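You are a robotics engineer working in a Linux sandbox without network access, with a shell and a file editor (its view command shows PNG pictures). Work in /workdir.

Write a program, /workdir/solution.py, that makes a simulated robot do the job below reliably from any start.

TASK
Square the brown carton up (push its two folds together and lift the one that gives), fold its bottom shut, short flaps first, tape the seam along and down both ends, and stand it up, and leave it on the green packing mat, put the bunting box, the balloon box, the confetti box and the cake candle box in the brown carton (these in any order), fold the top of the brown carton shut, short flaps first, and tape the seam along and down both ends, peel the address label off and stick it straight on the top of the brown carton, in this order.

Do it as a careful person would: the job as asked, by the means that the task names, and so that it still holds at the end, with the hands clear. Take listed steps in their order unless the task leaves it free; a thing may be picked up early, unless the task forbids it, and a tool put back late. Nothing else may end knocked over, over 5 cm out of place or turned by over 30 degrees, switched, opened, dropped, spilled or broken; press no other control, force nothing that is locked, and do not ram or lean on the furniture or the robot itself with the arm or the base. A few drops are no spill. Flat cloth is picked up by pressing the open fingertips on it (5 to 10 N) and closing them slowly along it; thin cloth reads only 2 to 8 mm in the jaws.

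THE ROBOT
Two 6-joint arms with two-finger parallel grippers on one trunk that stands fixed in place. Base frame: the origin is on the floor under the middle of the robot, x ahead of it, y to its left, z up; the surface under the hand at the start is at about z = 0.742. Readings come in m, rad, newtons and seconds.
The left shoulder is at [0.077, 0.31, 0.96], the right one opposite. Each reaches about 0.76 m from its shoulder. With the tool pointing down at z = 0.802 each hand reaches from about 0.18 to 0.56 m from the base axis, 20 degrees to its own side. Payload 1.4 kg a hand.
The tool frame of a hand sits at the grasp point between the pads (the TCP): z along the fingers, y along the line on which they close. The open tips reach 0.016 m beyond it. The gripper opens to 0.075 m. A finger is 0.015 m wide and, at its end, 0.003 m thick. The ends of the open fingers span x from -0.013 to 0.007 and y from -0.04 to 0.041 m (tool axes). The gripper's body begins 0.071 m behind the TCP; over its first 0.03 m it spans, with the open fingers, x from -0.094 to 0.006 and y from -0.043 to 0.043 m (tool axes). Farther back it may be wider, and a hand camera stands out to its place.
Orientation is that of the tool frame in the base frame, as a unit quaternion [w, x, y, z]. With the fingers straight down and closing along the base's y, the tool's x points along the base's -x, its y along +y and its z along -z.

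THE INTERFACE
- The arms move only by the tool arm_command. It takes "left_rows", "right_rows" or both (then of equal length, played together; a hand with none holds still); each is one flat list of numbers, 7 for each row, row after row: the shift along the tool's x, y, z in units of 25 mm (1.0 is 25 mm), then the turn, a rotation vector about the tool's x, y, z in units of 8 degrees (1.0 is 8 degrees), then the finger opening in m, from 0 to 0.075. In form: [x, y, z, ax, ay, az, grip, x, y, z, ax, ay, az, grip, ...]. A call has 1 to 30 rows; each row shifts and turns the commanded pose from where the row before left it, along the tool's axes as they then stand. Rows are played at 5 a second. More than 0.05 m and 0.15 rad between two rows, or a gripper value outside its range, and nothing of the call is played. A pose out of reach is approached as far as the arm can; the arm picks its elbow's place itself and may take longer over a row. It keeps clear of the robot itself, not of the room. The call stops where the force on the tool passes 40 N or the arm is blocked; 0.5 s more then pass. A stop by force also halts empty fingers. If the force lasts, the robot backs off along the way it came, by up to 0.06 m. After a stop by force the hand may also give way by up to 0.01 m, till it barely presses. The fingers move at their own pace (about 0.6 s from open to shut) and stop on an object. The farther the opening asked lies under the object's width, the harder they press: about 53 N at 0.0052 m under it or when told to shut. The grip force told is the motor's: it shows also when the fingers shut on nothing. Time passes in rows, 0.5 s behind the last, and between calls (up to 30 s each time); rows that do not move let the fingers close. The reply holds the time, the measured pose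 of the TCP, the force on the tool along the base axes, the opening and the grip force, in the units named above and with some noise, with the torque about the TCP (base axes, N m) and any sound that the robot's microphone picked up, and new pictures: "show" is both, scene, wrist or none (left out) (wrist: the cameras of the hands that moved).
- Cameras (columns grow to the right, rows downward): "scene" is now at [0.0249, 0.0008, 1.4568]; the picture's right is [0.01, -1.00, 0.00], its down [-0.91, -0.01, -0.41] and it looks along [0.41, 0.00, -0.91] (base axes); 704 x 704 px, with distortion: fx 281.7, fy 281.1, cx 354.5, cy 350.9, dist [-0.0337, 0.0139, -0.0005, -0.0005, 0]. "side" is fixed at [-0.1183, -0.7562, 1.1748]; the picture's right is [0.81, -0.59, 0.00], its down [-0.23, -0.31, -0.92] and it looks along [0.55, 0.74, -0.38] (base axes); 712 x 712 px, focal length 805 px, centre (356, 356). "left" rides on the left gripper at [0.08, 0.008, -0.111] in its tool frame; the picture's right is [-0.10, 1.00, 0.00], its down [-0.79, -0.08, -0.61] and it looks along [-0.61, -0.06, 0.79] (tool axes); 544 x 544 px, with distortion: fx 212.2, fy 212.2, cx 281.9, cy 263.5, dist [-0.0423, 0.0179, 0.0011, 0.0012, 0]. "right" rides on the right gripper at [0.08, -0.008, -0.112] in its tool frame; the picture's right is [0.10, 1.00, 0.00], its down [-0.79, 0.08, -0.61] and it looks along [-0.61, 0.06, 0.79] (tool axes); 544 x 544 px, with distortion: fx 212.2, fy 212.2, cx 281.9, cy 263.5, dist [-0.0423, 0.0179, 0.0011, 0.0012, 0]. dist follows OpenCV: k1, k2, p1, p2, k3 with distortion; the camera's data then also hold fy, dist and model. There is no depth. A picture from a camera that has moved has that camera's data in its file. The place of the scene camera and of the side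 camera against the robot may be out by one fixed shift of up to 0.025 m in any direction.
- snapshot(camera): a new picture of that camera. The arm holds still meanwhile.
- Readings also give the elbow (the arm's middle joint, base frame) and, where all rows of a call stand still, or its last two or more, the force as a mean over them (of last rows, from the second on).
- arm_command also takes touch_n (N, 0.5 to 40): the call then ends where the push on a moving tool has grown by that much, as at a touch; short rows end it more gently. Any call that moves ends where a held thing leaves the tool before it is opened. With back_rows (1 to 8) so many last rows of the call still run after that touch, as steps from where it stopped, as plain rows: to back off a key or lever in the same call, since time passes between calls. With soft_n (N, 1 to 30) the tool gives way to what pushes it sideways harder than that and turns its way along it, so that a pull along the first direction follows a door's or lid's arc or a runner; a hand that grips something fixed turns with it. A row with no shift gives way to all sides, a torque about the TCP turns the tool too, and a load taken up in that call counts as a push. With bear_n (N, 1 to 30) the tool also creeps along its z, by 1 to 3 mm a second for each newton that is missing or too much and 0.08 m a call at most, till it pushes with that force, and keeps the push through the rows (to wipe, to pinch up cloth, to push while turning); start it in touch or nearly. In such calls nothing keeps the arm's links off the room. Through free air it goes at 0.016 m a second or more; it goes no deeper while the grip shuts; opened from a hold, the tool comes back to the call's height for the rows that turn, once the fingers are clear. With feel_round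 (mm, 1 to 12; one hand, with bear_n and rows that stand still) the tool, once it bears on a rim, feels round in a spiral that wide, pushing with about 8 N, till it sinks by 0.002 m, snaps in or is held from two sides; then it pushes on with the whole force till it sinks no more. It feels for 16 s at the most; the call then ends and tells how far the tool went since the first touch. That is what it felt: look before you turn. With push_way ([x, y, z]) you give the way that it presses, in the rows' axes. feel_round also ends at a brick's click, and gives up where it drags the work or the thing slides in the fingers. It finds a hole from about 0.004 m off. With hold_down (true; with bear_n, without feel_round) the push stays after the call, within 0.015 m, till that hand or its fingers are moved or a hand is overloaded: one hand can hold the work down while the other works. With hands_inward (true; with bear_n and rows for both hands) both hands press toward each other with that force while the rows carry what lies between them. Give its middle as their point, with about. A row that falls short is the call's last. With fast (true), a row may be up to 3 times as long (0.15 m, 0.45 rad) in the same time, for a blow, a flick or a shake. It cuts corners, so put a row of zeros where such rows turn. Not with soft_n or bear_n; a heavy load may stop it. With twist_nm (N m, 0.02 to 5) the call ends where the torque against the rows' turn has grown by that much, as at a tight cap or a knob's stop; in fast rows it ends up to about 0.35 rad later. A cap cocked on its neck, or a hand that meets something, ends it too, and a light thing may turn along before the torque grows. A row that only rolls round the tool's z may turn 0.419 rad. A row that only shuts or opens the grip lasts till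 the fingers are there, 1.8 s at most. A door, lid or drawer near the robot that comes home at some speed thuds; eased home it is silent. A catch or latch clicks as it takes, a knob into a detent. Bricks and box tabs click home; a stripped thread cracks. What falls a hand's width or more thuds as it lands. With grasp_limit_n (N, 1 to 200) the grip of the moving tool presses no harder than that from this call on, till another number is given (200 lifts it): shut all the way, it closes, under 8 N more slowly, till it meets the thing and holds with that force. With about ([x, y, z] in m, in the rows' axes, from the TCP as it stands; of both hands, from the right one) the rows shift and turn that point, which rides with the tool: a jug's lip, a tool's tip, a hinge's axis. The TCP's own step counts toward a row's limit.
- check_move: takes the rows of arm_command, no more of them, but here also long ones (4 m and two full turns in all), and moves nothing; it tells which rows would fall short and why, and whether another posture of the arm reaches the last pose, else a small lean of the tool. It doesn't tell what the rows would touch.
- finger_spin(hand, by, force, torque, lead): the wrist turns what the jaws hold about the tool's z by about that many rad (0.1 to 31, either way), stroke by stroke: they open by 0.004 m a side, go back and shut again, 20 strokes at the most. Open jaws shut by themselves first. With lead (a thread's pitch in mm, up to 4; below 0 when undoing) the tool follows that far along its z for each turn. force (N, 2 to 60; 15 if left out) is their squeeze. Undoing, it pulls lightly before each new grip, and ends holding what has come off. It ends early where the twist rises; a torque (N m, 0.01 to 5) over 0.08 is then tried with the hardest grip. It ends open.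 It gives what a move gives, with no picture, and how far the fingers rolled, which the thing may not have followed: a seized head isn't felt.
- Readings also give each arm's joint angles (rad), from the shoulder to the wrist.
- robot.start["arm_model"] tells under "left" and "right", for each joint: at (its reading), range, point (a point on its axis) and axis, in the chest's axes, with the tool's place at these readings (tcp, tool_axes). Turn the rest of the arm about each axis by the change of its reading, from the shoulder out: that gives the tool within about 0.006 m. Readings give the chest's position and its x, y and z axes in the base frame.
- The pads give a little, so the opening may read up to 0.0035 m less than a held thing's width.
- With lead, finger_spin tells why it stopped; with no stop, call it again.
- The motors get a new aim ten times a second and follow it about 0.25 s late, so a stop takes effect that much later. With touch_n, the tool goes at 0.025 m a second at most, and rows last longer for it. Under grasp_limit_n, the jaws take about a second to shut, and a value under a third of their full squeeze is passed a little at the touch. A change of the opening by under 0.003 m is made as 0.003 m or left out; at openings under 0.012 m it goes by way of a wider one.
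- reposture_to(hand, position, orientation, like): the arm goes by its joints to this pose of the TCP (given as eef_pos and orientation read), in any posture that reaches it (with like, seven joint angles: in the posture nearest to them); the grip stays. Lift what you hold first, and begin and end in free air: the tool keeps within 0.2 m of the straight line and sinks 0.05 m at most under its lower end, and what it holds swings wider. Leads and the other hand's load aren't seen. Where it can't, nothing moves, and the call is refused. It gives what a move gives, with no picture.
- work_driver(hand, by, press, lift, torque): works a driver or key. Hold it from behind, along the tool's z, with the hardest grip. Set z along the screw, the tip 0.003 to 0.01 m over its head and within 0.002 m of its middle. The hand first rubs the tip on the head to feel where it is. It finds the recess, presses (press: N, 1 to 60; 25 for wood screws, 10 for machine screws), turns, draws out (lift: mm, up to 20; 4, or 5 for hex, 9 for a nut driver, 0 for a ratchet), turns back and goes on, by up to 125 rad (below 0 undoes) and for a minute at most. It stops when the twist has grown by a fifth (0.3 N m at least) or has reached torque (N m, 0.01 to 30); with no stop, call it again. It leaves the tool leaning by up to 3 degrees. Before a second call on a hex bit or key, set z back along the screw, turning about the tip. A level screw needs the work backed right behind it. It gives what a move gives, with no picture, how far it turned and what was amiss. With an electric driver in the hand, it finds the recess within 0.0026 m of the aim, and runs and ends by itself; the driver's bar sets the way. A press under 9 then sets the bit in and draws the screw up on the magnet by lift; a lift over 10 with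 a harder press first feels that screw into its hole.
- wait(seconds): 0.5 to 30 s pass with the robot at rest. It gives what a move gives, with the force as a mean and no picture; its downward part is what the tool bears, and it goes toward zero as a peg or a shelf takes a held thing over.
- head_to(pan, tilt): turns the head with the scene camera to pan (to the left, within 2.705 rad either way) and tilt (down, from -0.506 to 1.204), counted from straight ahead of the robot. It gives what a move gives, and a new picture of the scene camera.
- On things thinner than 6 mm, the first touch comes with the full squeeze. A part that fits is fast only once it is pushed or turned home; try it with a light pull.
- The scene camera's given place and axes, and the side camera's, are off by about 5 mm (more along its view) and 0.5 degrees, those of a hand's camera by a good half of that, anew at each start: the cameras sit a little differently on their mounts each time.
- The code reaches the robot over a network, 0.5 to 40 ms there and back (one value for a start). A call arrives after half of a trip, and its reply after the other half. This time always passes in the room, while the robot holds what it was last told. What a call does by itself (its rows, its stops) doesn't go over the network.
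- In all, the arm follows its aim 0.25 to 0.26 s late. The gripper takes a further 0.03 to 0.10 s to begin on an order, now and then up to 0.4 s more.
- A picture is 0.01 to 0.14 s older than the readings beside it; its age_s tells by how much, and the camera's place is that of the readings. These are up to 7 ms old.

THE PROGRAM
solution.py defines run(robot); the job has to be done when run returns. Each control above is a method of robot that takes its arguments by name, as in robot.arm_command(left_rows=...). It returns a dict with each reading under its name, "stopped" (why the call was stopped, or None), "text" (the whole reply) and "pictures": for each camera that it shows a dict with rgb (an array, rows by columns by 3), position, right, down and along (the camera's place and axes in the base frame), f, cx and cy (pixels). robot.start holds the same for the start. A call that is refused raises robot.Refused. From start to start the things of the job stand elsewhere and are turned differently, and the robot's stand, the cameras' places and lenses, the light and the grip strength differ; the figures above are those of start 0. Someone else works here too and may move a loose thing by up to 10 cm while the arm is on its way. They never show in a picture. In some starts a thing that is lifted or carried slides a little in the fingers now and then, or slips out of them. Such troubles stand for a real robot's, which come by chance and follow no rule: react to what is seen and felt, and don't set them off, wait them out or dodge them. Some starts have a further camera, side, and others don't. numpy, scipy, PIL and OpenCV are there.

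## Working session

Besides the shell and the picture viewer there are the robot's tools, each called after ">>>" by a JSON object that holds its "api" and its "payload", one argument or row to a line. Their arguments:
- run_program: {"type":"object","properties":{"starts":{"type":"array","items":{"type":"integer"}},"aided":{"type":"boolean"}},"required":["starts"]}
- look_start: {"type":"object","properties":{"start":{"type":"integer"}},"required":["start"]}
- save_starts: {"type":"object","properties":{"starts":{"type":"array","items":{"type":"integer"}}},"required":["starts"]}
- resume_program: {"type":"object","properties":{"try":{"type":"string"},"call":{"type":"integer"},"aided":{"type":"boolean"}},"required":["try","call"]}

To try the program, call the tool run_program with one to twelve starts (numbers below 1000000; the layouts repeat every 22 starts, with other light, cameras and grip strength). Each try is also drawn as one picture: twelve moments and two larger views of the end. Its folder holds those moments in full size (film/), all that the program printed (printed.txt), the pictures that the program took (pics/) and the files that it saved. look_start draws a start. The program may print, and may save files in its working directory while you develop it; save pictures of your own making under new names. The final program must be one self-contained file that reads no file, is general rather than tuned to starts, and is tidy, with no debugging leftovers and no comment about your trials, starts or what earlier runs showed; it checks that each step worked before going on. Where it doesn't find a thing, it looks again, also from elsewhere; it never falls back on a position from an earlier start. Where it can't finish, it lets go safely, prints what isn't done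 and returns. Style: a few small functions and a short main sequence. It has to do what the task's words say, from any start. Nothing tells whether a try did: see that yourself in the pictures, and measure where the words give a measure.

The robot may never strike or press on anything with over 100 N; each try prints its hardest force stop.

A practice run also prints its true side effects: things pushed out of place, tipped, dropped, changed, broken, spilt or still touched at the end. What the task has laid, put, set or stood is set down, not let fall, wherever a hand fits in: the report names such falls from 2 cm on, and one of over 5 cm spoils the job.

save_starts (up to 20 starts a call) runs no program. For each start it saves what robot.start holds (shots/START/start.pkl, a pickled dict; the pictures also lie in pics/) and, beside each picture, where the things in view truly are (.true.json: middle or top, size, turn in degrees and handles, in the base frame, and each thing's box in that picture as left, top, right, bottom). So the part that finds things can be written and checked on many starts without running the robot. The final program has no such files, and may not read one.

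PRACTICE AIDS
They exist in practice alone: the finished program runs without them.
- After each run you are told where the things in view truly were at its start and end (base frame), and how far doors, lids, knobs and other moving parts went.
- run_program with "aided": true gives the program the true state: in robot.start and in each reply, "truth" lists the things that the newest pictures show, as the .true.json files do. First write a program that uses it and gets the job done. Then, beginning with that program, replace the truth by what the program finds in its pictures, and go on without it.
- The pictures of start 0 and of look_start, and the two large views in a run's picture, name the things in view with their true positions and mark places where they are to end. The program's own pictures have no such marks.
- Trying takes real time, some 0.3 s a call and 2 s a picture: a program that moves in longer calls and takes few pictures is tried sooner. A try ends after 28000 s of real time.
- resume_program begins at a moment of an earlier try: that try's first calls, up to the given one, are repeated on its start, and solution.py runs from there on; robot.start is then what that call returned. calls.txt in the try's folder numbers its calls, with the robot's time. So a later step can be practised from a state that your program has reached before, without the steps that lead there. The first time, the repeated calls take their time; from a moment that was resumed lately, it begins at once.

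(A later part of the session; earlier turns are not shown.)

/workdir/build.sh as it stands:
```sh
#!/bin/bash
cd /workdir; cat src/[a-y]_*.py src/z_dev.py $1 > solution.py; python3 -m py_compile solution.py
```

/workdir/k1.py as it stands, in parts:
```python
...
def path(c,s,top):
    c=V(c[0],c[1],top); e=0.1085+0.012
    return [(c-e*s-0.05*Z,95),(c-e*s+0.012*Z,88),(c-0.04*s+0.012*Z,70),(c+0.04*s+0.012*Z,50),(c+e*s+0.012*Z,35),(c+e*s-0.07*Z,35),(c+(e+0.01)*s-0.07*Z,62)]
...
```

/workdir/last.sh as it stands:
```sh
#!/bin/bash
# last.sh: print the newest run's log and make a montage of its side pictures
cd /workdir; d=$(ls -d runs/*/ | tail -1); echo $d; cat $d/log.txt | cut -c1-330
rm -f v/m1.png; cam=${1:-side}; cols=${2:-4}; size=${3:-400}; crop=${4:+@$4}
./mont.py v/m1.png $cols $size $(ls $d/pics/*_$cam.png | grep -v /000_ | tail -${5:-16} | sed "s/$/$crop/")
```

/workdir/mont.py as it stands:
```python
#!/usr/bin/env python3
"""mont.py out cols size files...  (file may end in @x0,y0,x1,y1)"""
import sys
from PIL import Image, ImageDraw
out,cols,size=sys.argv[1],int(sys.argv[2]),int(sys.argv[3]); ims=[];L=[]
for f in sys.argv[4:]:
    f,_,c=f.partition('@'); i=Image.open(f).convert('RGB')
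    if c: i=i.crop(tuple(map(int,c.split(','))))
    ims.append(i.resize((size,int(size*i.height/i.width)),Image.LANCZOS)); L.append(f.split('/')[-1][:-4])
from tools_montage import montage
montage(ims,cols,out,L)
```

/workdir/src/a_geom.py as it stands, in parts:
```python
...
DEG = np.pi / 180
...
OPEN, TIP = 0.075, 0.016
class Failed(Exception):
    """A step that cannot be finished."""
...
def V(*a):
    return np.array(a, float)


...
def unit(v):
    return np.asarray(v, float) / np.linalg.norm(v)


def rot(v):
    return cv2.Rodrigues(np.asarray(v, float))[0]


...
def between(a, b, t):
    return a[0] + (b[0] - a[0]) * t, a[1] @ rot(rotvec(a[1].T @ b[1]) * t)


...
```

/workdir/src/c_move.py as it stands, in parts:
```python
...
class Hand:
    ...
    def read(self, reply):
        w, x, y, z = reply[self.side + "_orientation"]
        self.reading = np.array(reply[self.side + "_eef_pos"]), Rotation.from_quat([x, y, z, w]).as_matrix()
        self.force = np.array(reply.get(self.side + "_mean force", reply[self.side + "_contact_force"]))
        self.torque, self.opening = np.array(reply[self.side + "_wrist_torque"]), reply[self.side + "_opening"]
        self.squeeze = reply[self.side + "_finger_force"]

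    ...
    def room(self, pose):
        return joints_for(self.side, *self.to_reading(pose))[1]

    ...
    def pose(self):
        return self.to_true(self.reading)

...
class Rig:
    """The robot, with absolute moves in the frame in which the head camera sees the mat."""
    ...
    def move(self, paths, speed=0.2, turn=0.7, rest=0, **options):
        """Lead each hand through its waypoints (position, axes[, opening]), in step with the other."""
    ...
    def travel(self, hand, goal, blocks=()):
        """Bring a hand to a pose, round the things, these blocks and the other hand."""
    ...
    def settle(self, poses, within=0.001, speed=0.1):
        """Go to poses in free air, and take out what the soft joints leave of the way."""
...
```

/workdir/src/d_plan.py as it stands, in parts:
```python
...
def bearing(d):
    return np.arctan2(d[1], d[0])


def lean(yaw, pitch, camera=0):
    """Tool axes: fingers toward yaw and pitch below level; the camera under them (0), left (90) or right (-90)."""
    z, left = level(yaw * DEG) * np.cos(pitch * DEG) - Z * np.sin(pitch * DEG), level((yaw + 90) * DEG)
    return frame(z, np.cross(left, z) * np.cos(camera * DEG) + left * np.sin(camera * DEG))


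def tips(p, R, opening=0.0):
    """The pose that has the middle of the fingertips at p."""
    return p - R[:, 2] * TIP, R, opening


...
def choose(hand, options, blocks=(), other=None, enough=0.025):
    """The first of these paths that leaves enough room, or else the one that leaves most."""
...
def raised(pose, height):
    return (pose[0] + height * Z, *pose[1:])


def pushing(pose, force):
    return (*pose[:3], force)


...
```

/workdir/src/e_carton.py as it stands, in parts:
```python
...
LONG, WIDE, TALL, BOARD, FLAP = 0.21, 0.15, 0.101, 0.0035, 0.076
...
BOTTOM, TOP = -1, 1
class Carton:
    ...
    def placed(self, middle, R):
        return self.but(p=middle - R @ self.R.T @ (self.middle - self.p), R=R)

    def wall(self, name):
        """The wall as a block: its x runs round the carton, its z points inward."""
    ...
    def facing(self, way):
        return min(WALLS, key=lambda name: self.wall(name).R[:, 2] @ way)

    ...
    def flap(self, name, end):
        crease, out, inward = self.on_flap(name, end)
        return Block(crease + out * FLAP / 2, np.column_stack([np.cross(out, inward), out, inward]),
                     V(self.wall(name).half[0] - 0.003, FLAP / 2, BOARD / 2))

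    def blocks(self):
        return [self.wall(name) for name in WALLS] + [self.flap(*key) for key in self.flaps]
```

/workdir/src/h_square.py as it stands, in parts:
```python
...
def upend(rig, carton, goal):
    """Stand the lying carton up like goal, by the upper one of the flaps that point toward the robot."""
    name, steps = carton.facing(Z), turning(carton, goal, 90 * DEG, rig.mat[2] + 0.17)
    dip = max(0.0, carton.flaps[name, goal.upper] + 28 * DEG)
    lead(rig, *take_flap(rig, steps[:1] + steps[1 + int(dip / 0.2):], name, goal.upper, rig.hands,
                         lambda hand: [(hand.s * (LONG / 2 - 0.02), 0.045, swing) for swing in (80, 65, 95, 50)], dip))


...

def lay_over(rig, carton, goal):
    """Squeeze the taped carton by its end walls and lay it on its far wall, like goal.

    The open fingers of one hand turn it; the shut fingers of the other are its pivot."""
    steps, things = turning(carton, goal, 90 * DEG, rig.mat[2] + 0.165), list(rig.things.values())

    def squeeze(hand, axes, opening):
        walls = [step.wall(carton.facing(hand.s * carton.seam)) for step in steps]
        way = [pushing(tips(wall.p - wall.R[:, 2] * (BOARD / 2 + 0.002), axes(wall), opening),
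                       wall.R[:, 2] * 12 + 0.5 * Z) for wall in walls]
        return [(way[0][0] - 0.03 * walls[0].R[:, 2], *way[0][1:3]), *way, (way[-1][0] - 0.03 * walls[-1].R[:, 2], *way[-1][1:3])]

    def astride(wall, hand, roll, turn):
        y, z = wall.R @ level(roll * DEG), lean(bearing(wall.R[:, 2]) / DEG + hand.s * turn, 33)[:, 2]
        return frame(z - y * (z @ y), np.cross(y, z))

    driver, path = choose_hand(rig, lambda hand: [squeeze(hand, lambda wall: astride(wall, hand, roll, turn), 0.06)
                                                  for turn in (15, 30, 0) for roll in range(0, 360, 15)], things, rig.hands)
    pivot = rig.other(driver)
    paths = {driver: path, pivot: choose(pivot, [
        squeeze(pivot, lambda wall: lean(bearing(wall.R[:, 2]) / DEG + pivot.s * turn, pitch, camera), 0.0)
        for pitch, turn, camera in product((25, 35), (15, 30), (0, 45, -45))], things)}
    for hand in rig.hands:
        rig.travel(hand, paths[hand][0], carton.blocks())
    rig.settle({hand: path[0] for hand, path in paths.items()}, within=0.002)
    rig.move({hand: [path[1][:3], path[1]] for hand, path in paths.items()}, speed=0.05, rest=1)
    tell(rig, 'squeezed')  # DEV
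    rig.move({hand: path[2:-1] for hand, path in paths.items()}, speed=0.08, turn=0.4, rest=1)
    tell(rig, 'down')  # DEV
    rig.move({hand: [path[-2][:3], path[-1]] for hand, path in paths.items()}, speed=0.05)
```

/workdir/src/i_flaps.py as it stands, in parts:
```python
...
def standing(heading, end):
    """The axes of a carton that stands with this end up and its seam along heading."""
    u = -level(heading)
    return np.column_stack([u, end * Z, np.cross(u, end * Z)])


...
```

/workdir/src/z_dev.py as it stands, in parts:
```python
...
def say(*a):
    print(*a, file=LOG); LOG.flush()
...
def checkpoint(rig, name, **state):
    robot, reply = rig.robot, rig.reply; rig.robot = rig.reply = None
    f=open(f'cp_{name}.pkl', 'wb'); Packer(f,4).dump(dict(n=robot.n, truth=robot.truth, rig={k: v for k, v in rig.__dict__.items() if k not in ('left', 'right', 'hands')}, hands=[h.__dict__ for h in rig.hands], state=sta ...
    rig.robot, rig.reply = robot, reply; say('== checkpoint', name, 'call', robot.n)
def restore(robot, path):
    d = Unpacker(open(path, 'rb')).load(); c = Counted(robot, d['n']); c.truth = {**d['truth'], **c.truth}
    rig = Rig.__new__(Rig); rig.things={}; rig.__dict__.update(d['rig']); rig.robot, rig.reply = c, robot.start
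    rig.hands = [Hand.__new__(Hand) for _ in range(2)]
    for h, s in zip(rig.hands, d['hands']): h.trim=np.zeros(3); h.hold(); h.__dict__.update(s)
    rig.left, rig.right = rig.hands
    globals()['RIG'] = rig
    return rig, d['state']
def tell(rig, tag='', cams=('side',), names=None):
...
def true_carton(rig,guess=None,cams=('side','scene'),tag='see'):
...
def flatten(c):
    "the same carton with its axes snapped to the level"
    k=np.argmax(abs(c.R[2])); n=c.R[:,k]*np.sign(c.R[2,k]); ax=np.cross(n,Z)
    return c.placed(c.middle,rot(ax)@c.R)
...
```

View /workdir/v/m1.png

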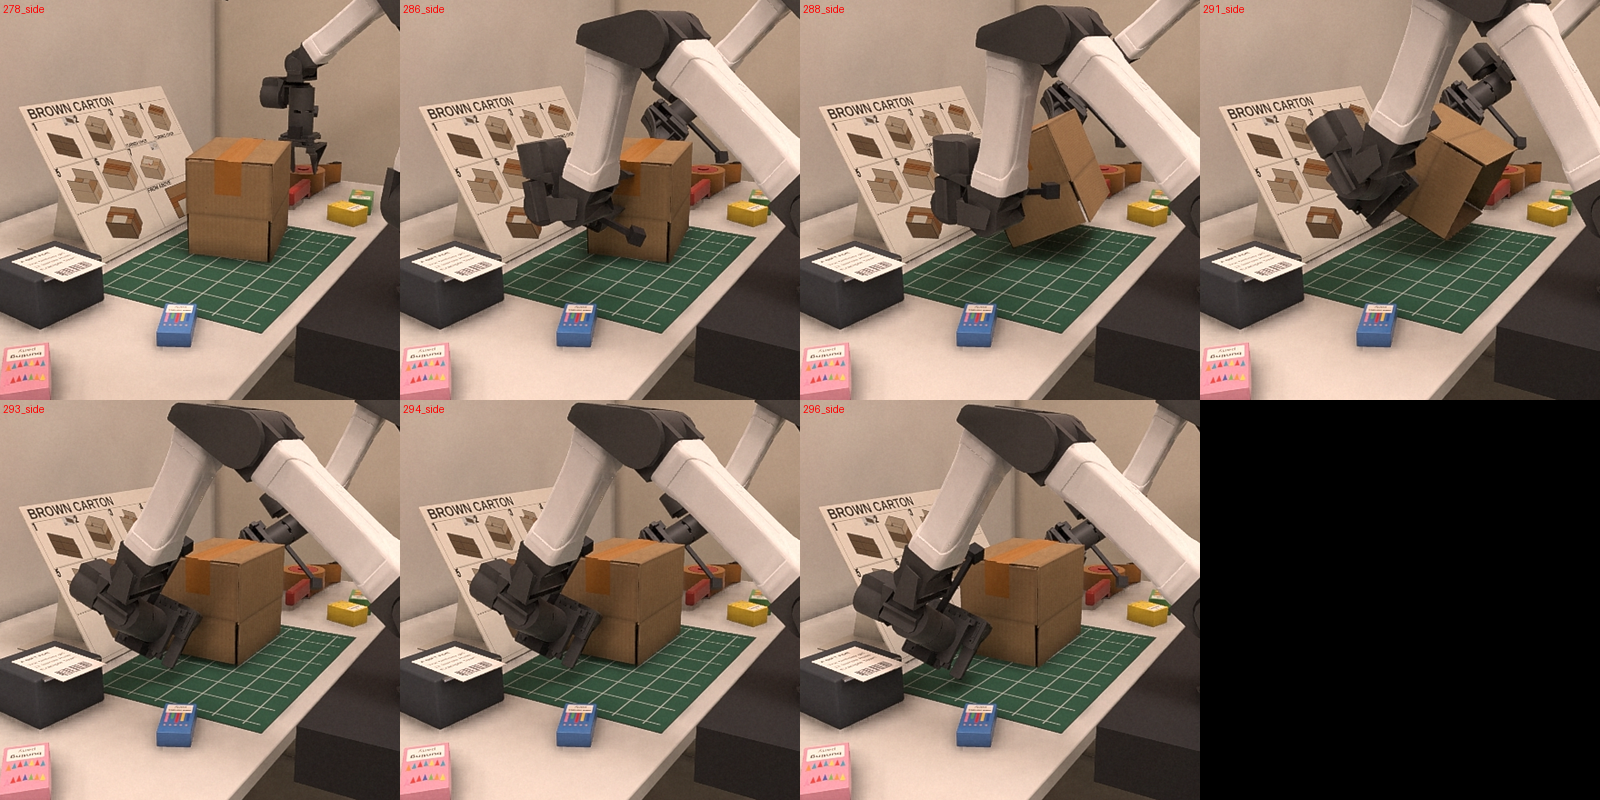

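```bash
cd /workdir; python3 - <<'E'
s=open('src/h_square.py').read()
i=s.index('def lay_over(')
s=s[:i]+'''def lay_over(rig, carton, goal):
    """Lay the carton, which stands on its open flaps, on its far wall like goal.

    Held between two fingertips near its upper near edge, it hangs aslant, and comes down on that wall."""
    edge, things = goal.flap(goal.facing(-Z), TOP), list(rig.things.values())
    edge = edge.p + edge.R[:, 1] * FLAP / 2
    steps = [carton, *[goal.placed(edge + rot(-a * goal.seam) @ (goal.middle - edge) + lift * Z, rot(-a * goal.seam) @ goal.R)
                       for a, lift in zip(V(40, 40, 30, 20, 10, 0) * DEG, (0.015, 0, 0, 0, 0, 0))]]
    spot = (0.048 * np.cross(Z, carton.seam) + 0.027 * Z) @ carton.R

    def squeeze(hand, turn, pitch, camera):
        way = []
        for step in steps:
            inward = -hand.s * step.seam
            p = step.middle + step.R @ spot - inward * (LONG / 2 + BOARD + 0.002)
            way.append(pushing(tips(p, lean(bearing(inward) / DEG + hand.s * turn, pitch, camera)), 11 * inward + 0.5 * Z))
        return [(way[0][0] - 0.03 * unit(way[0][3]), *way[0][1:3]), *way, (way[-1][0] - 0.03 * unit(way[-1][3]), *way[-1][1:3])]

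    paths = {hand: choose(hand, [squeeze(hand, *way) for way in product((15, 30), (25, 35), (0, 45, -45))], things) for hand in rig.hands}
    for hand in rig.hands:
        rig.travel(hand, paths[hand][0], carton.blocks())
    rig.settle({hand: path[0] for hand, path in paths.items()}, within=0.002)
    rig.move({hand: [path[1][:3], path[1]] for hand, path in paths.items()}, speed=0.05, rest=1)
    tell(rig, 'squeezed')  # DEV
    rig.move({hand: path[2:3] for hand, path in paths.items()}, speed=0.05, rest=3)
    tell(rig, 'hanging')  # DEV
    rig.move({hand: path[3:-1] for hand, path in paths.items()}, speed=0.06, rest=1)
    tell(rig, 'down')  # DEV
    rig.move({hand: [path[-2][:3], path[-1]] for hand, path in paths.items()}, speed=0.05)
'''
open('src/h_square.py','w').write(s)
E
cat > e29.py <<'E'
def experiment(robot):
    global STEP
    rig,st=restore(robot,'/workdir/runs/055_start7/cp_taped.pkl'); L,R=rig.hands; c=st['c']; m=rig.mat
    g=c.placed(V(0.51,-0.02,m[2]+WIDE/2+BOARD),rot(Y*np.pi/2)@standing(90*DEG,BOTTOM))
    lay_over(rig,c,g)
    c=flatten(true_carton(rig,g)); checkpoint(rig,'lying',c=c); say(c.middle,g.middle)
    g=c.placed(V(0.47,-0.04,m[2]+TALL/2+BOARD/2),rot(15*DEG*Z)@rot(Y*np.pi)@standing(90*DEG,BOTTOM))
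    upend(rig,c,g)
    c=flatten(true_carton(rig,g)); checkpoint(rig,'upright',c=c); say(c.middle,g.middle,c.R)
E
./build.sh e29.py && ./dry.py | tail -12
```

```text
   choose left 0.036 [ 0.449 -0.787 -0.423] [ 0.466  0.61  -0.641] 
   choose right 0.029 [ 0.005  0.906 -0.423] [-0.002 -0.423 -0.906] 
== checkpoint lying call 240
   choose left 0.033 [ 0.153 -0.985 -0.082] [ 0.87   0.174 -0.462] 
   choose right -1.504 [ 0.568  0.766 -0.302] [-0.676  0.643  0.36 ] reach@8 -1.504, J4@7 -1.143
   pinch 0.0
== checkpoint upright call 248
 [-0.966 -0.    -0.259]
 [ 0.     1.    -0.   ]]
```

>>> {"api": "resume_program", "payload": {
  "try": "055_start7",
  "call": 230,
  "aided": true
}}

```text
start 7: the program ran to its end; ended at 402 s after 13 calls; force stops 0; side effects: post carton back bottom is still touched; picture: runs/056_start7/film.png
truly, at the start (base frame, m): brown carton middle [0.454, 0.11, 0.744], turned -88.0 degrees; green packing mat top [0.435, 0.05, 0.742], turned -90.0 degrees; bunting box middle [0.458, 0.515, 0.755], turned 44.0 degrees; brown carton inside top [0.41, 0.109, 0.82], turned -88.0 degrees; balloon box middle [0.323, -0.36, 0.758], turned -169.0 degrees; confetti box middle [0.325, -0.263, 0.757], turned -109.0 degrees; cake candle box middle [0.379, 0.318, 0.751], turned 25.0 degrees; address label middle [0.562, 0.345, 0.816], turned -98.0 degrees; brown carton back bottom flap middle [0.37, -0.042, 0.753], turned to 0.0 degrees (shut 90.0, open 0.0); brown carton left bottom flap middle [0.369, 0.138, 0.75], turned to 0.0 degrees (shut 90.0, open 0.0); brown carton right bottom flap middle [0.374, -0.072, 0.746], turned to -0.0 degrees (shut 90.0, open 0.0); brown carton front bottom flap middle [0.366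, 0.107, 0.744], turned to 0.0 degrees (shut 90.0, open 0.0); brown carton left wall middle [0.454, 0.14, 0.75], turned to 2.0 degrees (shut 90.0, open 0.0); brown carton back wall middle [0.459, -0.04, 0.753], turned to 178.0 degrees (shut 90.0, open 0.0); brown carton left top flap middle [0.539, 0.142, 0.75], turned to 0.0 degrees (shut 90.0, open 0.0); label feeder middle [0.588, 0.341, 0.777], turned -98.0 degrees
truly, at the end (base frame, m): brown carton middle [0.418, -0.062, 0.878], turned -79.0 degrees; green packing mat top [0.435, 0.05, 0.742], turned -90.0 degrees; bunting box middle [0.458, 0.515, 0.755], turned 44.0 degrees; brown carton inside top [0.495, -0.052, 0.921], turned -79.0 degrees; balloon box middle [0.323, -0.36, 0.758], turned -169.0 degrees; confetti box middle [0.325, -0.263, 0.757], turned -109.0 degrees; cake candle box middle [0.379, 0.318, 0.751], turned 25.0 degrees; address label middle [0.562, 0.345, 0.816], turned -98.0 degrees; brown carton right bottom flap middle [0.51, -0.122, 0.916], turned to 90.0 degrees (shut 90.0, open 0.0); brown carton right wall middle [0.514, -0.155, 0.865], turned to 87.4 degrees (shut 90.0, open 0.0); brown carton back bottom flap middle [0.534, -0.051, 0.926], turned to 90.3 degrees (shut 90.0, open 0.0); brown carton left wall middle [0.473, 0.054, 0.888], turned to 87.4 degrees (shut 90.0, open 0.0); brown carton left top flap middle [0.47, 0.063, 0.803], turned to -1.4 degrees (shut 90.0, open 0.0); brown carton front bottom flap middle [0.457, -0.06, 0.928], turned to 90.3 degrees (shut 90.0, open 0.0); brown carton back wall middle [0.57, -0.039, 0.875], turned to 92.6 degrees (shut 90.0, open 0.0); brown carton left bottom flap middle [0.481, 0.012, 0.93], turned to 90.0 degrees (shut 90.0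, open 0.0)
truly, parts that move: brown carton back bottom flap turns from 90 (shut) to 0 (open) degrees: 0 at the start, 0 to 90.3 on the way, 90.3 at the end; brown carton left bottom flap turns from 90 (shut) to 0 (open) degrees: 0 at the start, 0 to 90 on the way, 90 at the end; brown carton right bottom flap turns from 90 (shut) to 0 (open) degrees: -0 at the start, -0 to 90 on the way, 90 at the end; brown carton front bottom flap turns from 90 (shut) to 0 (open) degrees: 0 at the start, 0 to 90.3 on the way, 90.3 at the end; brown carton left wall turns from 90 (shut) to 0 (open) degrees: 2 at the start, 2 to 87.4 on the way, 87.4 at the end; brown carton back wall turns from 90 (shut) to 0 (open) degrees: 178 at the start, 92.6 to 178 on the way, 92.6 at the end; brown carton left top flap turns from 90 (shut) to 0 (open) degrees: 0 at the start, -2.1 to 0 on the way, -1.4 at the end; brown carton right wall turns from 90 (shut) to 0 (open) degrees: 87.4 at the start, 87.4 to 87.4 on the way, 87.4 at the end
EXC
```

```bash
cd /workdir; ./last.sh side 3 400 100,110,540,550
```

```text
runs/056_start7/
   choose left 0.036 [ 0.449 -0.787 -0.423] [ 0.466  0.61  -0.641] 
   choose right 0.029 [ 0.005  0.906 -0.423] [-0.002 -0.423 -0.906] 
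[236] squeezed L [0.389 0.057 0.906] [-3. 11. -0.] R [ 0.45  -0.178  0.902] [  5. -12.  -0.] C [0.394, -0.067, 0.868] y-74.0 t90 bB=90 fB=90 fT=1 lB=90 lwall=87 rB=90 rwall=87
[238] hanging L [0.411 0.086 0.975] [-1.  0. -0.] R [ 0.411 -0.127  0.974] [ 1. -0.  0.] C [0.387, -0.049, 0.868] y-79.0 t90 bB=90 fB=90 lB=90 lwall=87 rB=90 rwall=87
[240] down L [0.537 0.083 0.917] [-4. 12. 12.] R [ 0.519 -0.108  0.923] [-2. -0. 14.] C [0.416, -0.049, 0.868] y-79.0 t92 bB=90 fB=90 lB=90 lT=-2 lwall=87 rB=90 rwall=87
[243] see L [0.533 0.133 0.876] [-1. -0. -0.] R [ 0.538 -0.151  0.922] [-1.  1. 21.] C [0.418, -0.062, 0.878] y-79.0 t91 bB=90 fB=90 lB=90 lT=-1 lwall=87 rB=90 rwall=87
== checkpoint lying call 243
[ 0.494 -0.05   0.877] [ 0.51  -0.02   0.821]
   choose left -2.035 [ 0.266 -0.951  0.154] [-0.766 -0.111  0.633] J6@0 -2.035
   choose right -2.012 [-0.114  0.981  0.156] [-0.975 -0.141  0.173] J6@0 -2.012
Traceback (most recent call last):
  File "solution.py", line 1158, in run
    try: experiment(robot)
         ~~~~~~~~~~^^^^^^^
  File "solution.py", line 1257, in experiment
    upend(rig,c,g)
    ~~~~~^^^^^^^^^
  File "solution.py", line 811, in upend
    lead(rig, *take_flap(rig, steps[:1] + steps[1 + int(dip / 0.2):], name, goal.upper, rig.hands,
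               ~~~~~~~~~^^^^^^^^^^^^^^^^^^^^^^^^^^^^^^^^^^^^^^^^^^^^^^^^^^^^^^^^^^^^^^^^^^^^^^^^^^
  File "solution.py", line 742, in take_flap
    hand, path = choose_hand(rig, ways, list(rig.things.values()), hands)
                 ~~~~~~~~~~~^^^^^^^^^^^^^^^^^^^^^^^^^^^^^^^^^^^^^^^^^^^^^
  File "solution.py", line 625, in choose_hand
    raise Failed("neither hand has room")
<run_path>.Failed: neither hand has room
```

```bash
cd /workdir; python3 - <<'E'
s=open('src/h_square.py').read()
s=s.replace("hand.s * turn, pitch, camera)), 11 * inward","hand.s * turn, pitch, -90 * hand.s)), 11 * inward").replace("def squeeze(hand, turn, pitch, camera):","def squeeze(hand, turn, pitch):")
s=s.replace("product((15, 30), (25, 35), (0, 45, -45))], things)","product((20, 30, 12), (20, 28, 35))], things)")
open('src/h_square.py','w').write(s)
E
./build.sh e29.py && ./dry.py | tail -12 | head -3
```

```text
   choose left 0.055 [ 0.535 -0.773 -0.342] [-0.822 -0.569 -0.   ] 
   choose right 0.047 [ 0.087  0.936 -0.342] [-0.996  0.092  0.   ] 
== checkpoint lying call 240
```

>>> {"api": "resume_program", "payload": {
  "try": "055_start7",
  "call": 230,
  "aided": true
}}

```text
start 7: the program ran to its end; ended at 402 s after 12 calls; force stops 0; side effects: post carton back bottom is still touched; picture: runs/057_start7/film.png
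truly, at the start (base frame, m): brown carton middle [0.454, 0.11, 0.744], turned -88.0 degrees; green packing mat top [0.435, 0.05, 0.742], turned -90.0 degrees; bunting box middle [0.458, 0.515, 0.755], turned 44.0 degrees; brown carton inside top [0.41, 0.109, 0.82], turned -88.0 degrees; balloon box middle [0.323, -0.36, 0.758], turned -169.0 degrees; confetti box middle [0.325, -0.263, 0.757], turned -109.0 degrees; cake candle box middle [0.379, 0.318, 0.751], turned 25.0 degrees; address label middle [0.562, 0.345, 0.816], turned -98.0 degrees; brown carton back bottom flap middle [0.37, -0.042, 0.753], turned to 0.0 degrees (shut 90.0, open 0.0); brown carton left bottom flap middle [0.369, 0.138, 0.75], turned to 0.0 degrees (shut 90.0, open 0.0); brown carton right bottom flap middle [0.374, -0.072, 0.746], turned to -0.0 degrees (shut 90.0, open 0.0); brown carton front bottom flap middle [0.366, 0.107, 0.744], turned to 0.0 degrees (shut 90.0, open 0.0); brown carton left wall middle [0.454, 0.14, 0.75], turned to 2.0 degrees (shut 90.0, open 0.0); brown carton back wall middle [0.459, -0.04, 0.753], turned to 178.0 degrees (shut 90.0, open 0.0); brown carton left top flap middle [0.539, 0.142, 0.75], turned to 0.0 degrees (shut 90.0, open 0.0); label feeder middle [0.588, 0.341, 0.777], turned -98.0 degrees
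truly, at the end (base frame, m): brown carton middle [0.413, -0.074, 0.886], turned -78.0 degrees; green packing mat top [0.435, 0.05, 0.742], turned -90.0 degrees; bunting box middle [0.458, 0.515, 0.755], turned 44.0 degrees; brown carton inside top [0.49, -0.066, 0.928], turned -78.0 degrees; balloon box middle [0.323, -0.36, 0.758], turned -169.0 degrees; confetti box middle [0.325, -0.263, 0.757], turned -109.0 degrees; cake candle box middle [0.379, 0.318, 0.751], turned 25.0 degrees; address label middle [0.562, 0.345, 0.816], turned -98.0 degrees; brown carton right bottom flap middle [0.506, -0.135, 0.917], turned to 90.0 degrees (shut 90.0, open 0.0); brown carton right wall middle [0.51, -0.164, 0.864], turned to 87.4 degrees (shut 90.0, open 0.0); brown carton back bottom flap middle [0.53, -0.065, 0.933], turned to 90.3 degrees (shut 90.0, open 0.0); brown carton front bottom flap middle [0.453, -0.075, 0.935], turned to 90.3 degrees (shut 90.0, open 0.0); brown carton left top flap middle [0.463, 0.058, 0.821], turned to -0.0 degrees (shut 90.0, open 0.0); brown carton left wall middle [0.468, 0.042, 0.904], turned to 87.4 degrees (shut 90.0, open 0.0); brown carton back wall middle [0.565, -0.048, 0.883], turned to 92.6 degrees (shut 90.0, open 0.0); brown carton right top flap middle [0.506, -0.147, 0.781], turned to 1.2 degrees (shut 90.0, open 0.0)
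truly, parts that move: brown carton back bottom flap turns from 90 (shut) to 0 (open) degrees: 0 at the start, 0 to 90.3 on the way, 90.3 at the end; brown carton left bottom flap turns from 90 (shut) to 0 (open) degrees: 0 at the start, 0 to 90 on the way, 90 at the end; brown carton right bottom flap turns from 90 (shut) to 0 (open) degrees: -0 at the start, -0 to 90 on the way, 90 at the end; brown carton front bottom flap turns from 90 (shut) to 0 (open) degrees: 0 at the start, 0 to 90.3 on the way, 90.3 at the end; brown carton left wall turns from 90 (shut) to 0 (open) degrees: 2 at the start, 2 to 87.4 on the way, 87.4 at the end; brown carton back wall turns from 90 (shut) to 0 (open) degrees: 178 at the start, 92.6 to 178 on the way, 92.6 at the end; brown carton left top flap turns from 90 (shut) to 0 (open) degrees: 0 at the start, 0 to 0 on the way, -0 at the end; brown carton right wall turns from 90 (shut) to 0 (open) degrees: 87.4 at the start, 87.4 to 87.4 on the way, 87.4 at the end
EXC
```

```bash
cd /workdir; ./last.sh side 3 400 100,110,540,550 | head -16
```

```text
runs/057_start7/
   choose left 0.055 [ 0.535 -0.773 -0.342] [-0.822 -0.569 -0.   ] 
   choose right 0.047 [ 0.087  0.936 -0.342] [-0.996  0.092  0.   ] 
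[235] squeezed L [0.386 0.056 0.908] [-4.  9. -1.] R [ 0.45  -0.18   0.905] [ 1. -8.  0.] C [0.393, -0.068, 0.868] y-74.0 t90 bB=90 fB=90 fT=1 lB=90 lwall=87 rB=90 rwall=87
[237] hanging L [0.41  0.097 0.967] [-1. -1.  0.] R [ 0.412 -0.137  0.967] [ 1. -0. -0.] C [0.384, -0.053, 0.868] y-78.0 t90 bB=90 fB=90 lB=90 lwall=87 rB=90 rwall=87
[239] down L [0.523 0.094 0.881] [-2.  5. -0.] R [ 0.511 -0.13   0.919] [-5. -3. 19.] C [0.41, -0.05, 0.871] y-77.0 t92 bB=90 fB=90 lB=90 lwall=87 rB=90 rwall=87
[242] see L [0.534 0.134 0.873] [-1. -1.  1.] R [ 0.515 -0.167  0.917] [-6. -1. 18.] C [0.413, -0.074, 0.886] y-78.0 t91 bB=90 fB=90 lwall=87 rB=90 rT=1 rwall=87
== checkpoint lying call 242
[ 0.489 -0.061  0.884] [ 0.51  -0.02   0.821]
   choose left -1.887 [ 0.164 -0.983 -0.078] [ 0.986  0.166 -0.01 ] J4@10 -1.887, J6@0 -1.401, blk4/ball32@1 0.012
   choose right -1.885 [-0.122  0.98   0.154] [-0.959 -0.157  0.234] J4@0 -1.885, J6@9 -1.843
Traceback (most recent call last):
  File "solution.py", line 1158, in run
    try: experiment(robot)
         ~~~~~~~~~~^^^^^^^
  File "solution.py", line 1257, in experiment
```

```bash
cd /workdir; cat > e30.py <<'E'
def experiment(robot):
    rig,st=restore(robot,'/workdir/runs/055_start7/cp_taped.pkl'); L,R=rig.hands; c=st['c']; m=rig.mat
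    g=c.placed(V(0.51,-0.02,m[2]+WIDE/2+BOARD),rot(Y*np.pi/2)@standing(90*DEG,BOTTOM))
    mv=Rig.move
    def fine(rig,paths,**o):
        if o.get('rest')!=3: return mv(rig,paths,**o)
        start={h:LAST[h] for h in paths}
        for t in np.linspace(0,1,9)[1:]:
            mv(rig,{h:[(*between(start[h],p[0],t),0.0,start[h][3]+(p[0][3]-start[h][3])*t)] for h,p in paths.items()},speed=0.05)
            k=true_carton(rig,c,('side',),'t%.2f'%t)
            if k: say('      ',[((h.pose[0]+h.pose[1][:,2]*TIP-k.middle)@k.R).round(4) for h in rig.hands])
        raise Failed('end')
    LAST={}
    def rec(rig,paths,**o):
        r=fine(rig,paths,**o); LAST.update({h:p[-1] for h,p in paths.items()}); return r
    Rig.move=rec
    lay_over(rig,c,g)
E
./build.sh e30.py
```

```text
(no output)
```

>>> {"api": "resume_program", "payload": {
  "try": "055_start7",
  "call": 230,
  "aided": true
}}

```text
start 7: the program ran to its end; ended at 400 s after 21 calls; force stops 0; side effects: none; picture: runs/058_start7/film.png
truly, at the start (base frame, m): brown carton middle [0.454, 0.11, 0.744], turned -88.0 degrees; green packing mat top [0.435, 0.05, 0.742], turned -90.0 degrees; bunting box middle [0.458, 0.515, 0.755], turned 44.0 degrees; brown carton inside top [0.41, 0.109, 0.82], turned -88.0 degrees; balloon box middle [0.323, -0.36, 0.758], turned -169.0 degrees; confetti box middle [0.325, -0.263, 0.757], turned -109.0 degrees; cake candle box middle [0.379, 0.318, 0.751], turned 25.0 degrees; address label middle [0.562, 0.345, 0.816], turned -98.0 degrees; brown carton back bottom flap middle [0.37, -0.042, 0.753], turned to 0.0 degrees (shut 90.0, open 0.0); brown carton left bottom flap middle [0.369, 0.138, 0.75], turned to 0.0 degrees (shut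 90.0, open 0.0); brown carton right bottom flap middle [0.374, -0.072, 0.746], turned to -0.0 degrees (shut 90.0, open 0.0); brown carton front bottom flap middle [0.366, 0.107, 0.744], turned to 0.0 degrees (shut 90.0, open 0.0); brown carton left wall middle [0.454, 0.14, 0.75], turned to 2.0 degrees (shut 90.0, open 0.0); brown carton back wall middle [0.459, -0.04, 0.753], turned to 178.0 degrees (shut 90.0, open 0.0); brown carton left top flap middle [0.539, 0.142, 0.75], turned to 0.0 degrees (shut 90.0, open 0.0); label feeder middle [0.588, 0.341, 0.777], turned -98.0 degrees
truly, at the end (base frame, m): brown carton middle [0.384, -0.051, 0.868], turned -79.0 degrees; green packing mat top [0.435, 0.05, 0.742], turned -90.0 degrees; bunting box middle [0.458, 0.515, 0.755], turned 44.0 degrees; brown carton inside top [0.46, -0.036, 0.913], turned -79.0 degrees; balloon box middle [0.323, -0.36, 0.758], turned -169.0 degrees; confetti box middle [0.325, -0.263, 0.757], turned -109.0 degrees; cake candle box middle [0.379, 0.318, 0.751], turned 25.0 degrees; address label middle [0.562, 0.345, 0.816], turned -98.0 degrees; brown carton right bottom flap middle [0.475, -0.106, 0.915], turned to 90.0 degrees (shut 90.0, open 0.0); brown carton left bottom flap middle [0.445, 0.028, 0.915], turned to 90.0 degrees (shut 90.0, open 0.0); brown carton left wall middle [0.44, 0.066, 0.868], turned to 87.4 degrees (shut 90.0, open 0.0); brown carton front bottom flap middle [0.422, -0.043, 0.919], turned to 90.3 degrees (shut 90.0, open 0.0); brown carton right wall middle [0.481, -0.144, 0.868], turned to 87.4 degrees (shut 90.0, open 0.0); brown carton back bottom flap middle [0.499, -0.035, 0.919], turned to 90.3 degrees (shut 90.0, open 0.0); brown carton left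 top flap middle [0.44, 0.066, 0.784], turned to -0.0 degrees (shut 90.0, open 0.0); brown carton back wall middle [0.536, -0.028, 0.868], turned to 92.6 degrees (shut 90.0, open 0.0)
truly, parts that move: brown carton back bottom flap turns from 90 (shut) to 0 (open) degrees: 0 at the start, 0 to 90.3 on the way, 90.3 at the end; brown carton left bottom flap turns from 90 (shut) to 0 (open) degrees: 0 at the start, 0 to 90 on the way, 90 at the end; brown carton right bottom flap turns from 90 (shut) to 0 (open) degrees: -0 at the start, -0 to 90 on the way, 90 at the end; brown carton front bottom flap turns from 90 (shut) to 0 (open) degrees: 0 at the start, 0 to 90.3 on the way, 90.3 at the end; brown carton left wall turns from 90 (shut) to 0 (open) degrees: 2 at the start, 2 to 87.4 on the way, 87.4 at the end; brown carton back wall turns from 90 (shut) to 0 (open) degrees: 178 at the start, 92.6 to 178 on the way, 92.6 at the end; brown carton left top flap turns from 90 (shut) to 0 (open) degrees: 0 at the start, 0 to 0 on the way, -0 at the end; brown carton right wall turns from 90 (shut) to 0 (open) degrees: 87.4 at the start, 87.4 to 87.4 on the way, 87.4 at the end
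EXC
```

```bash
cd /workdir; ./last.sh side 3 500 180,150,480,450 | head -22 | cut -c1-150
```

```text
runs/058_start7/
   choose left 0.055 [ 0.535 -0.773 -0.342] [-0.822 -0.569 -0.   ] 
   choose right 0.047 [ 0.087  0.936 -0.342] [-0.996  0.092  0.   ] 
[235] squeezed L [0.386 0.057 0.907] [-2.  9. -1.] R [ 0.45  -0.179  0.905] [ 1. -9.  0.] C [0.394, -0.068, 0.868] y-74.0 t90 bB=90 fB=90 fT=1 lB=90 l
[237] t0.12 L [0.391 0.061 0.913] [-3.  9. -1.] R [ 0.446 -0.176  0.91 ] [  5. -12.  -1.] C [0.393, -0.064, 0.868] y-74.0 t90 bB=90 fB=90 fT=1 lB=90 l
       [array([-0.11, -0.04, -0.04]), array([ 0.105, -0.036, -0.05 ])]
[239] t0.25 L [0.394 0.067 0.923] [-2.  8.  2.] R [ 0.442 -0.17   0.918] [ 4. -9.  0.] C [0.388, -0.057, 0.869] y-77.0 t90 bB=90 fB=90 lB=90 lwall=87 
       [array([-0.107, -0.049, -0.038]), array([ 0.105, -0.044, -0.045])]
[241] t0.38 L [0.396 0.068 0.933] [ 1. -1. -1.] R [ 0.432 -0.16   0.93 ] [ 1. -1. -0.] C [0.384, -0.051, 0.868] y-79.0 t90 bB=90 fB=90 lB=90 lwall=87 
       [array([-0.103, -0.06 , -0.039]), array([ 0.099, -0.057, -0.046])]
[243] t0.50 L [0.398 0.074 0.939] [ 1. -1. -1.] R [ 0.426 -0.154  0.939] [ 1. -0. -2.] C [0.384, -0.051, 0.868] y-79.0 t90 bB=90 fB=90 lB=90 lwall=87 
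       [array([-0.108, -0.066, -0.035]), array([ 0.092, -0.067, -0.05 ])]
[245] t0.62 L [0.401 0.08  0.946] [-1. -1.  0.] R [ 0.421 -0.151  0.946] [ 2. -0. -0.] C [0.384, -0.051, 0.868] y-79.0 t90 bB=90 fB=90 lB=90 lwall=87 
       [array([-0.113, -0.072, -0.032]), array([ 0.088, -0.073, -0.054])]
[247] t0.75 L [0.405 0.085 0.952] [ 1. -0. -1.] R [ 0.418 -0.146  0.954] [ 2. -0. -0.] C [0.384, -0.051, 0.868] y-79.0 t90 bB=90 fB=90 lB=90 lwall=87 
       [array([-0.118, -0.078, -0.028]), array([ 0.082, -0.081, -0.056])]
[249] t0.88 L [0.408 0.09  0.96 ] [-1. -0.  1.] R [ 0.414 -0.142  0.959] [ 1. -0. -0.] C [0.384, -0.051, 0.868] y-79.0 t90 bB=90 fB=90 lB=90 lwall=87 
       [array([-0.122, -0.086, -0.024]), array([ 0.078, -0.087, -0.058])]
[251] t1.00 L [0.412 0.096 0.966] [-0.  1.  1.] R [ 0.41  -0.137  0.968] [0. 0. 0.] C [0.384, -0.051, 0.868] y-79.0 t90 bB=90 fB=90 lB=90 lwall=87 rB=
       [array([-0.127, -0.093, -0.02 ]), array([ 0.073, -0.095, -0.061])]
Traceback (most recent call last):
  File "solution.py", line 1158, in run
```

View /workdir/v/m1.png

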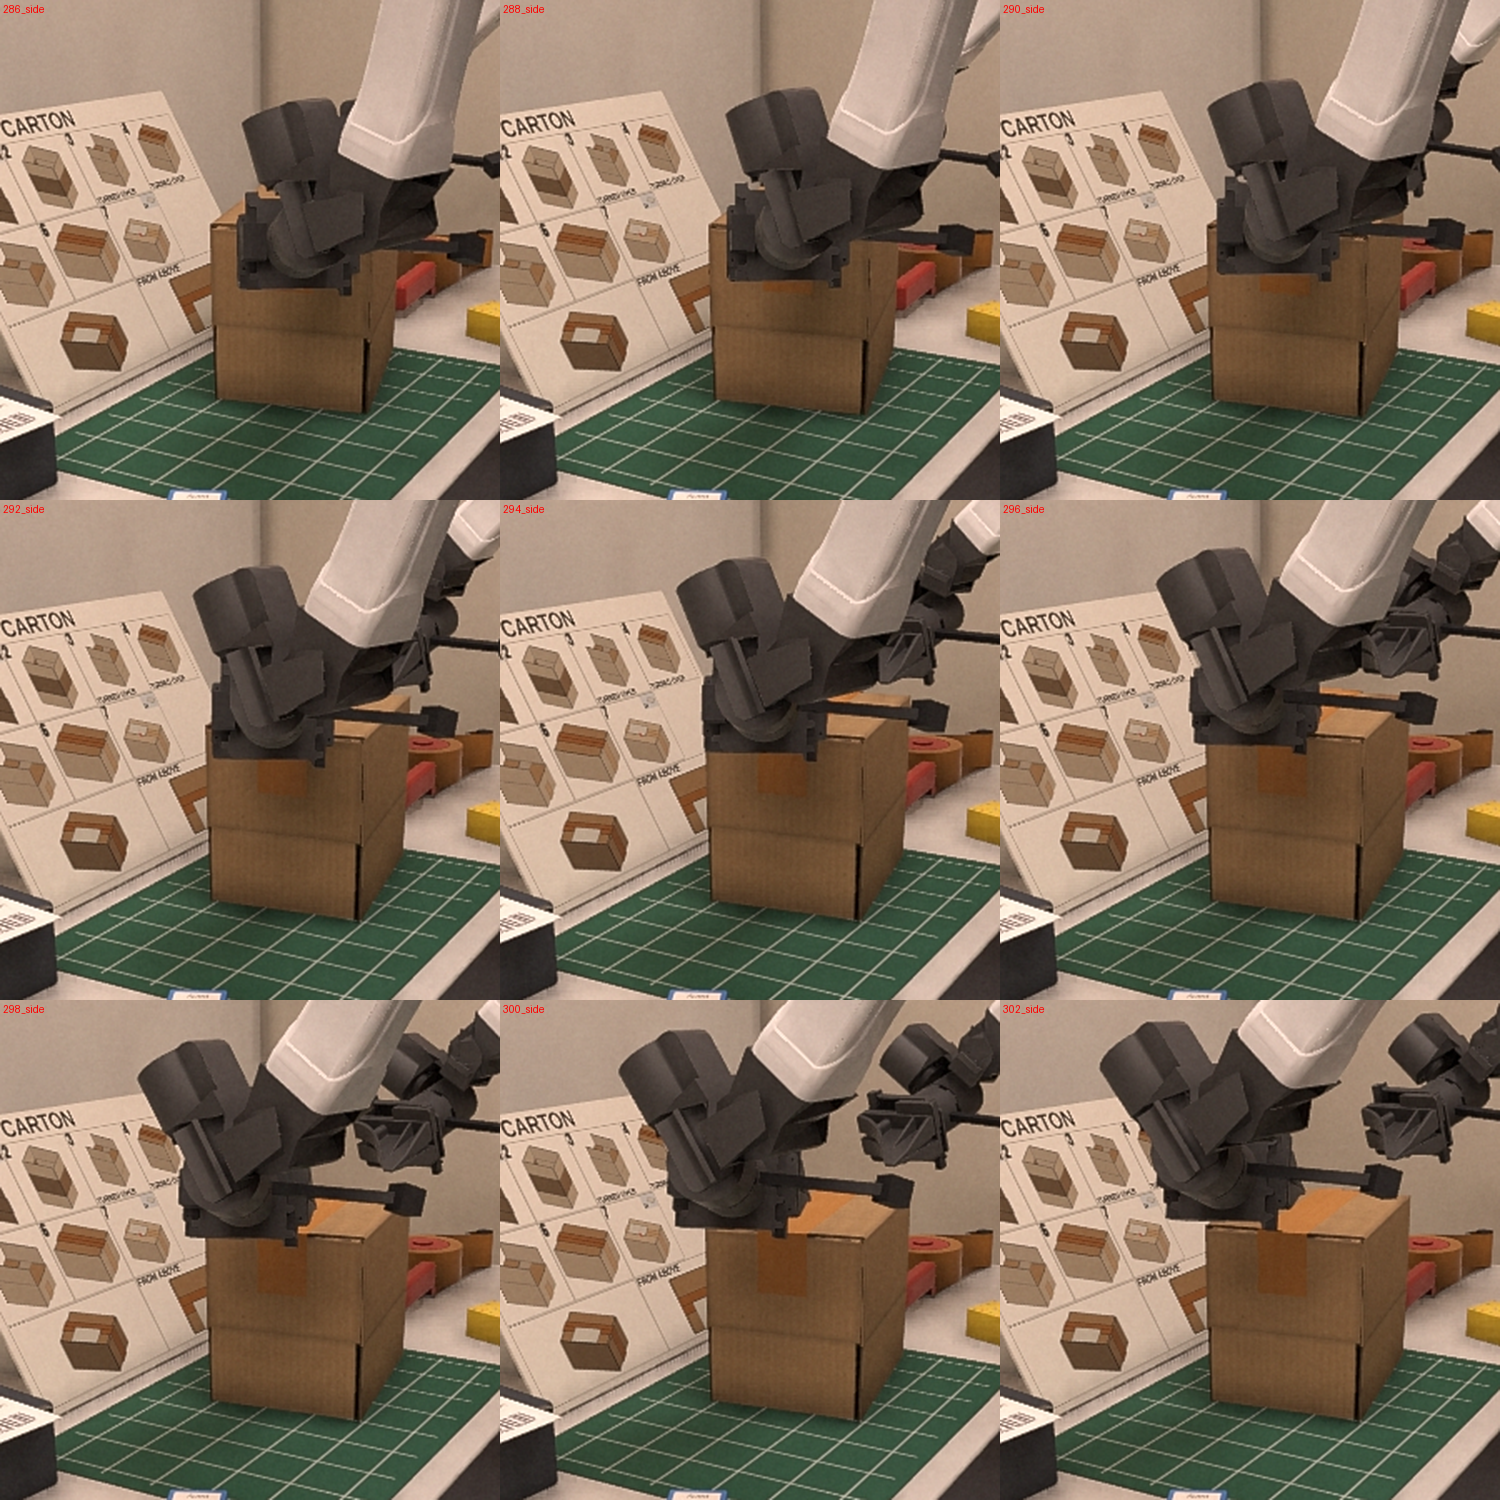

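```bash
cd /workdir; cat > e30.py <<'E'
def experiment(robot):
    rig,st=restore(robot,'/workdir/runs/055_start7/cp_taped.pkl'); L,R=rig.hands; c=st['c']; m=rig.mat
    first=True
    for near,up,turn,pitch,cam,op,F in [(0,0,20,20,-90,0,11),(0.048,0,20,20,-90,0,11),(0.048,0.015,20,20,-90,0,22),(0.048,0,20,0,-90,0,11),(0.048,0,25,25,-50,0,11),(0.048,0,20,0,-90,0.02,11),(0,0,20,0,-90,0,11)]:
        spot=c.middle+near*np.cross(Z,c.seam)+up*Z; P={}
        for h in rig.hands:
            n=-h.s*c.seam; P[h]=pushing(tips(spot-n*(LONG/2+BOARD+0.002),lean(bearing(n)/DEG+h.s*(turn+(8 if h is R else -5)),pitch,cam*h.s),op),F*n+0.5*Z)
        if min(h.room(P[h][:2]) for h in P)<0.03: say('reach',[h.room(P[h][:2]) for h in P]); continue
        pre={h:(p[0]-0.02*unit(p[3]),*p[1:3]) for h,p in P.items()}
        if first:
            for h in rig.hands: rig.travel(h,pre[h],c.blocks())
        first=False
        rig.settle(pre,within=0.002); rig.move({h:[p[:3],p] for h,p in P.items()},speed=0.05,rest=1)
        say('==',near,up,turn,pitch,cam,op,F)
        for dz in (0,0.008,0.016,0.024):
            if dz: rig.move({h:[raised(p,dz)] for h,p in P.items()},speed=0.04)
            k=true_carton(rig,c,('side',),'t%.3f'%dz)
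            say('      ',[((h.pose[0]+h.pose[1][:,2]*TIP-k.middle)@k.R).round(4) for h in rig.hands],k.middle, L.force.round(1),R.force.round(1))
        rig.move({h:[p,p[:3],pre[h]] for h,p in P.items()},speed=0.04)
        c=flatten(true_carton(rig,c,('side',)))
E
./build.sh e30.py
```

```text
(no output)
```

>>> {"api": "resume_program", "payload": {
  "try": "055_start7",
  "call": 230,
  "aided": true
}}

```text
start 7: the program ran to its end; ended at 429 s after 50 calls; force stops 0; side effects: none; picture: runs/059_start7/film.png
truly, at the start (base frame, m): brown carton middle [0.454, 0.11, 0.744], turned -88.0 degrees; green packing mat top [0.435, 0.05, 0.742], turned -90.0 degrees; bunting box middle [0.458, 0.515, 0.755], turned 44.0 degrees; brown carton inside top [0.41, 0.109, 0.82], turned -88.0 degrees; balloon box middle [0.323, -0.36, 0.758], turned -169.0 degrees; confetti box middle [0.325, -0.263, 0.757], turned -109.0 degrees; cake candle box middle [0.379, 0.318, 0.751], turned 25.0 degrees; address label middle [0.562, 0.345, 0.816], turned -98.0 degrees; brown carton back bottom flap middle [0.37, -0.042, 0.753], turned to 0.0 degrees (shut 90.0, open 0.0); brown carton left bottom flap middle [0.369, 0.138, 0.75], turned to 0.0 degrees (shut 90.0, open 0.0); brown carton right bottom flap middle [0.374, -0.072, 0.746], turned to -0.0 degrees (shut 90.0, open 0.0); brown carton front bottom flap middle [0.366, 0.107, 0.744], turned to 0.0 degrees (shut 90.0, open 0.0); brown carton left wall middle [0.454, 0.14, 0.75], turned to 2.0 degrees (shut 90.0, open 0.0); brown carton back wall middle [0.459, -0.04, 0.753], turned to 178.0 degrees (shut 90.0, open 0.0); brown carton left top flap middle [0.539, 0.142, 0.75], turned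 to 0.0 degrees (shut 90.0, open 0.0); label feeder middle [0.588, 0.341, 0.777], turned -98.0 degrees
truly, at the end (base frame, m): brown carton middle [0.392, -0.071, 0.868], turned -72.0 degrees; green packing mat top [0.435, 0.05, 0.742], turned -90.0 degrees; bunting box middle [0.458, 0.515, 0.755], turned 44.0 degrees; brown carton inside top [0.465, -0.047, 0.913], turned -72.0 degrees; balloon box middle [0.323, -0.36, 0.758], turned -169.0 degrees; confetti box middle [0.325, -0.263, 0.757], turned -109.0 degrees; cake candle box middle [0.379, 0.318, 0.751], turned 25.0 degrees; address label middle [0.562, 0.345, 0.816], turned -98.0 degrees; brown carton right wall middle [0.5, -0.152, 0.868], turned to 87.4 degrees (shut 90.0, open 0.0); brown carton left wall middle [0.434, 0.051, 0.868], turned to 87.4 degrees (shut 90.0, open 0.0); brown carton right bottom flap middle [0.489, -0.115, 0.915], turned to 89.9 degrees (shut 90.0, open 0.0); brown carton left bottom flap middle [0.444, 0.015, 0.915], turned to 89.9 degrees (shut 90.0, open 0.0); brown carton right top flap middle [0.499, -0.152, 0.784], turned to 0.2 degrees (shut 90.0, open 0.0); brown carton left top flap middle [0.434, 0.051, 0.784], turned to -0.0 degrees (shut 90.0, open 0.0); brown carton front bottom flap middle [0.429, -0.059, 0.919], turned to 90.2 degrees (shut 90.0, open 0.0); brown carton front top flap middle [0.393, -0.071, 0.78], turned to 0.6 degrees (shut 90.0, open 0.0)
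truly, parts that move: brown carton back bottom flap turns from 90 (shut) to 0 (open) degrees: 0 at the start, 0 to 90.3 on the way, 90.2 at the end; brown carton left bottom flap turns from 90 (shut) to 0 (open) degrees: 0 at the start, 0 to 90 on the way, 89.9 at the end; brown carton right bottom flap turns from 90 (shut) to 0 (open) degrees: -0 at the start, -0 to 90 on the way, 89.9 at the end; brown carton front bottom flap turns from 90 (shut) to 0 (open) degrees: 0 at the start, 0 to 90.3 on the way, 90.2 at the end; brown carton left wall turns from 90 (shut) to 0 (open) degrees: 2 at the start, 2 to 87.5 on the way, 87.4 at the end; brown carton back wall turns from 90 (shut) to 0 (open) degrees: 178 at the start, 92.6 to 178 on the way, 92.6 at the end; brown carton left top flap turns from 90 (shut) to 0 (open) degrees: 0 at the start, 0 to 0 on the way, -0 at the end; brown carton right wall turns from 90 (shut) to 0 (open) degrees: 87.4 at the start, 87.4 to 87.4 on the way, 87.4 at the end
```

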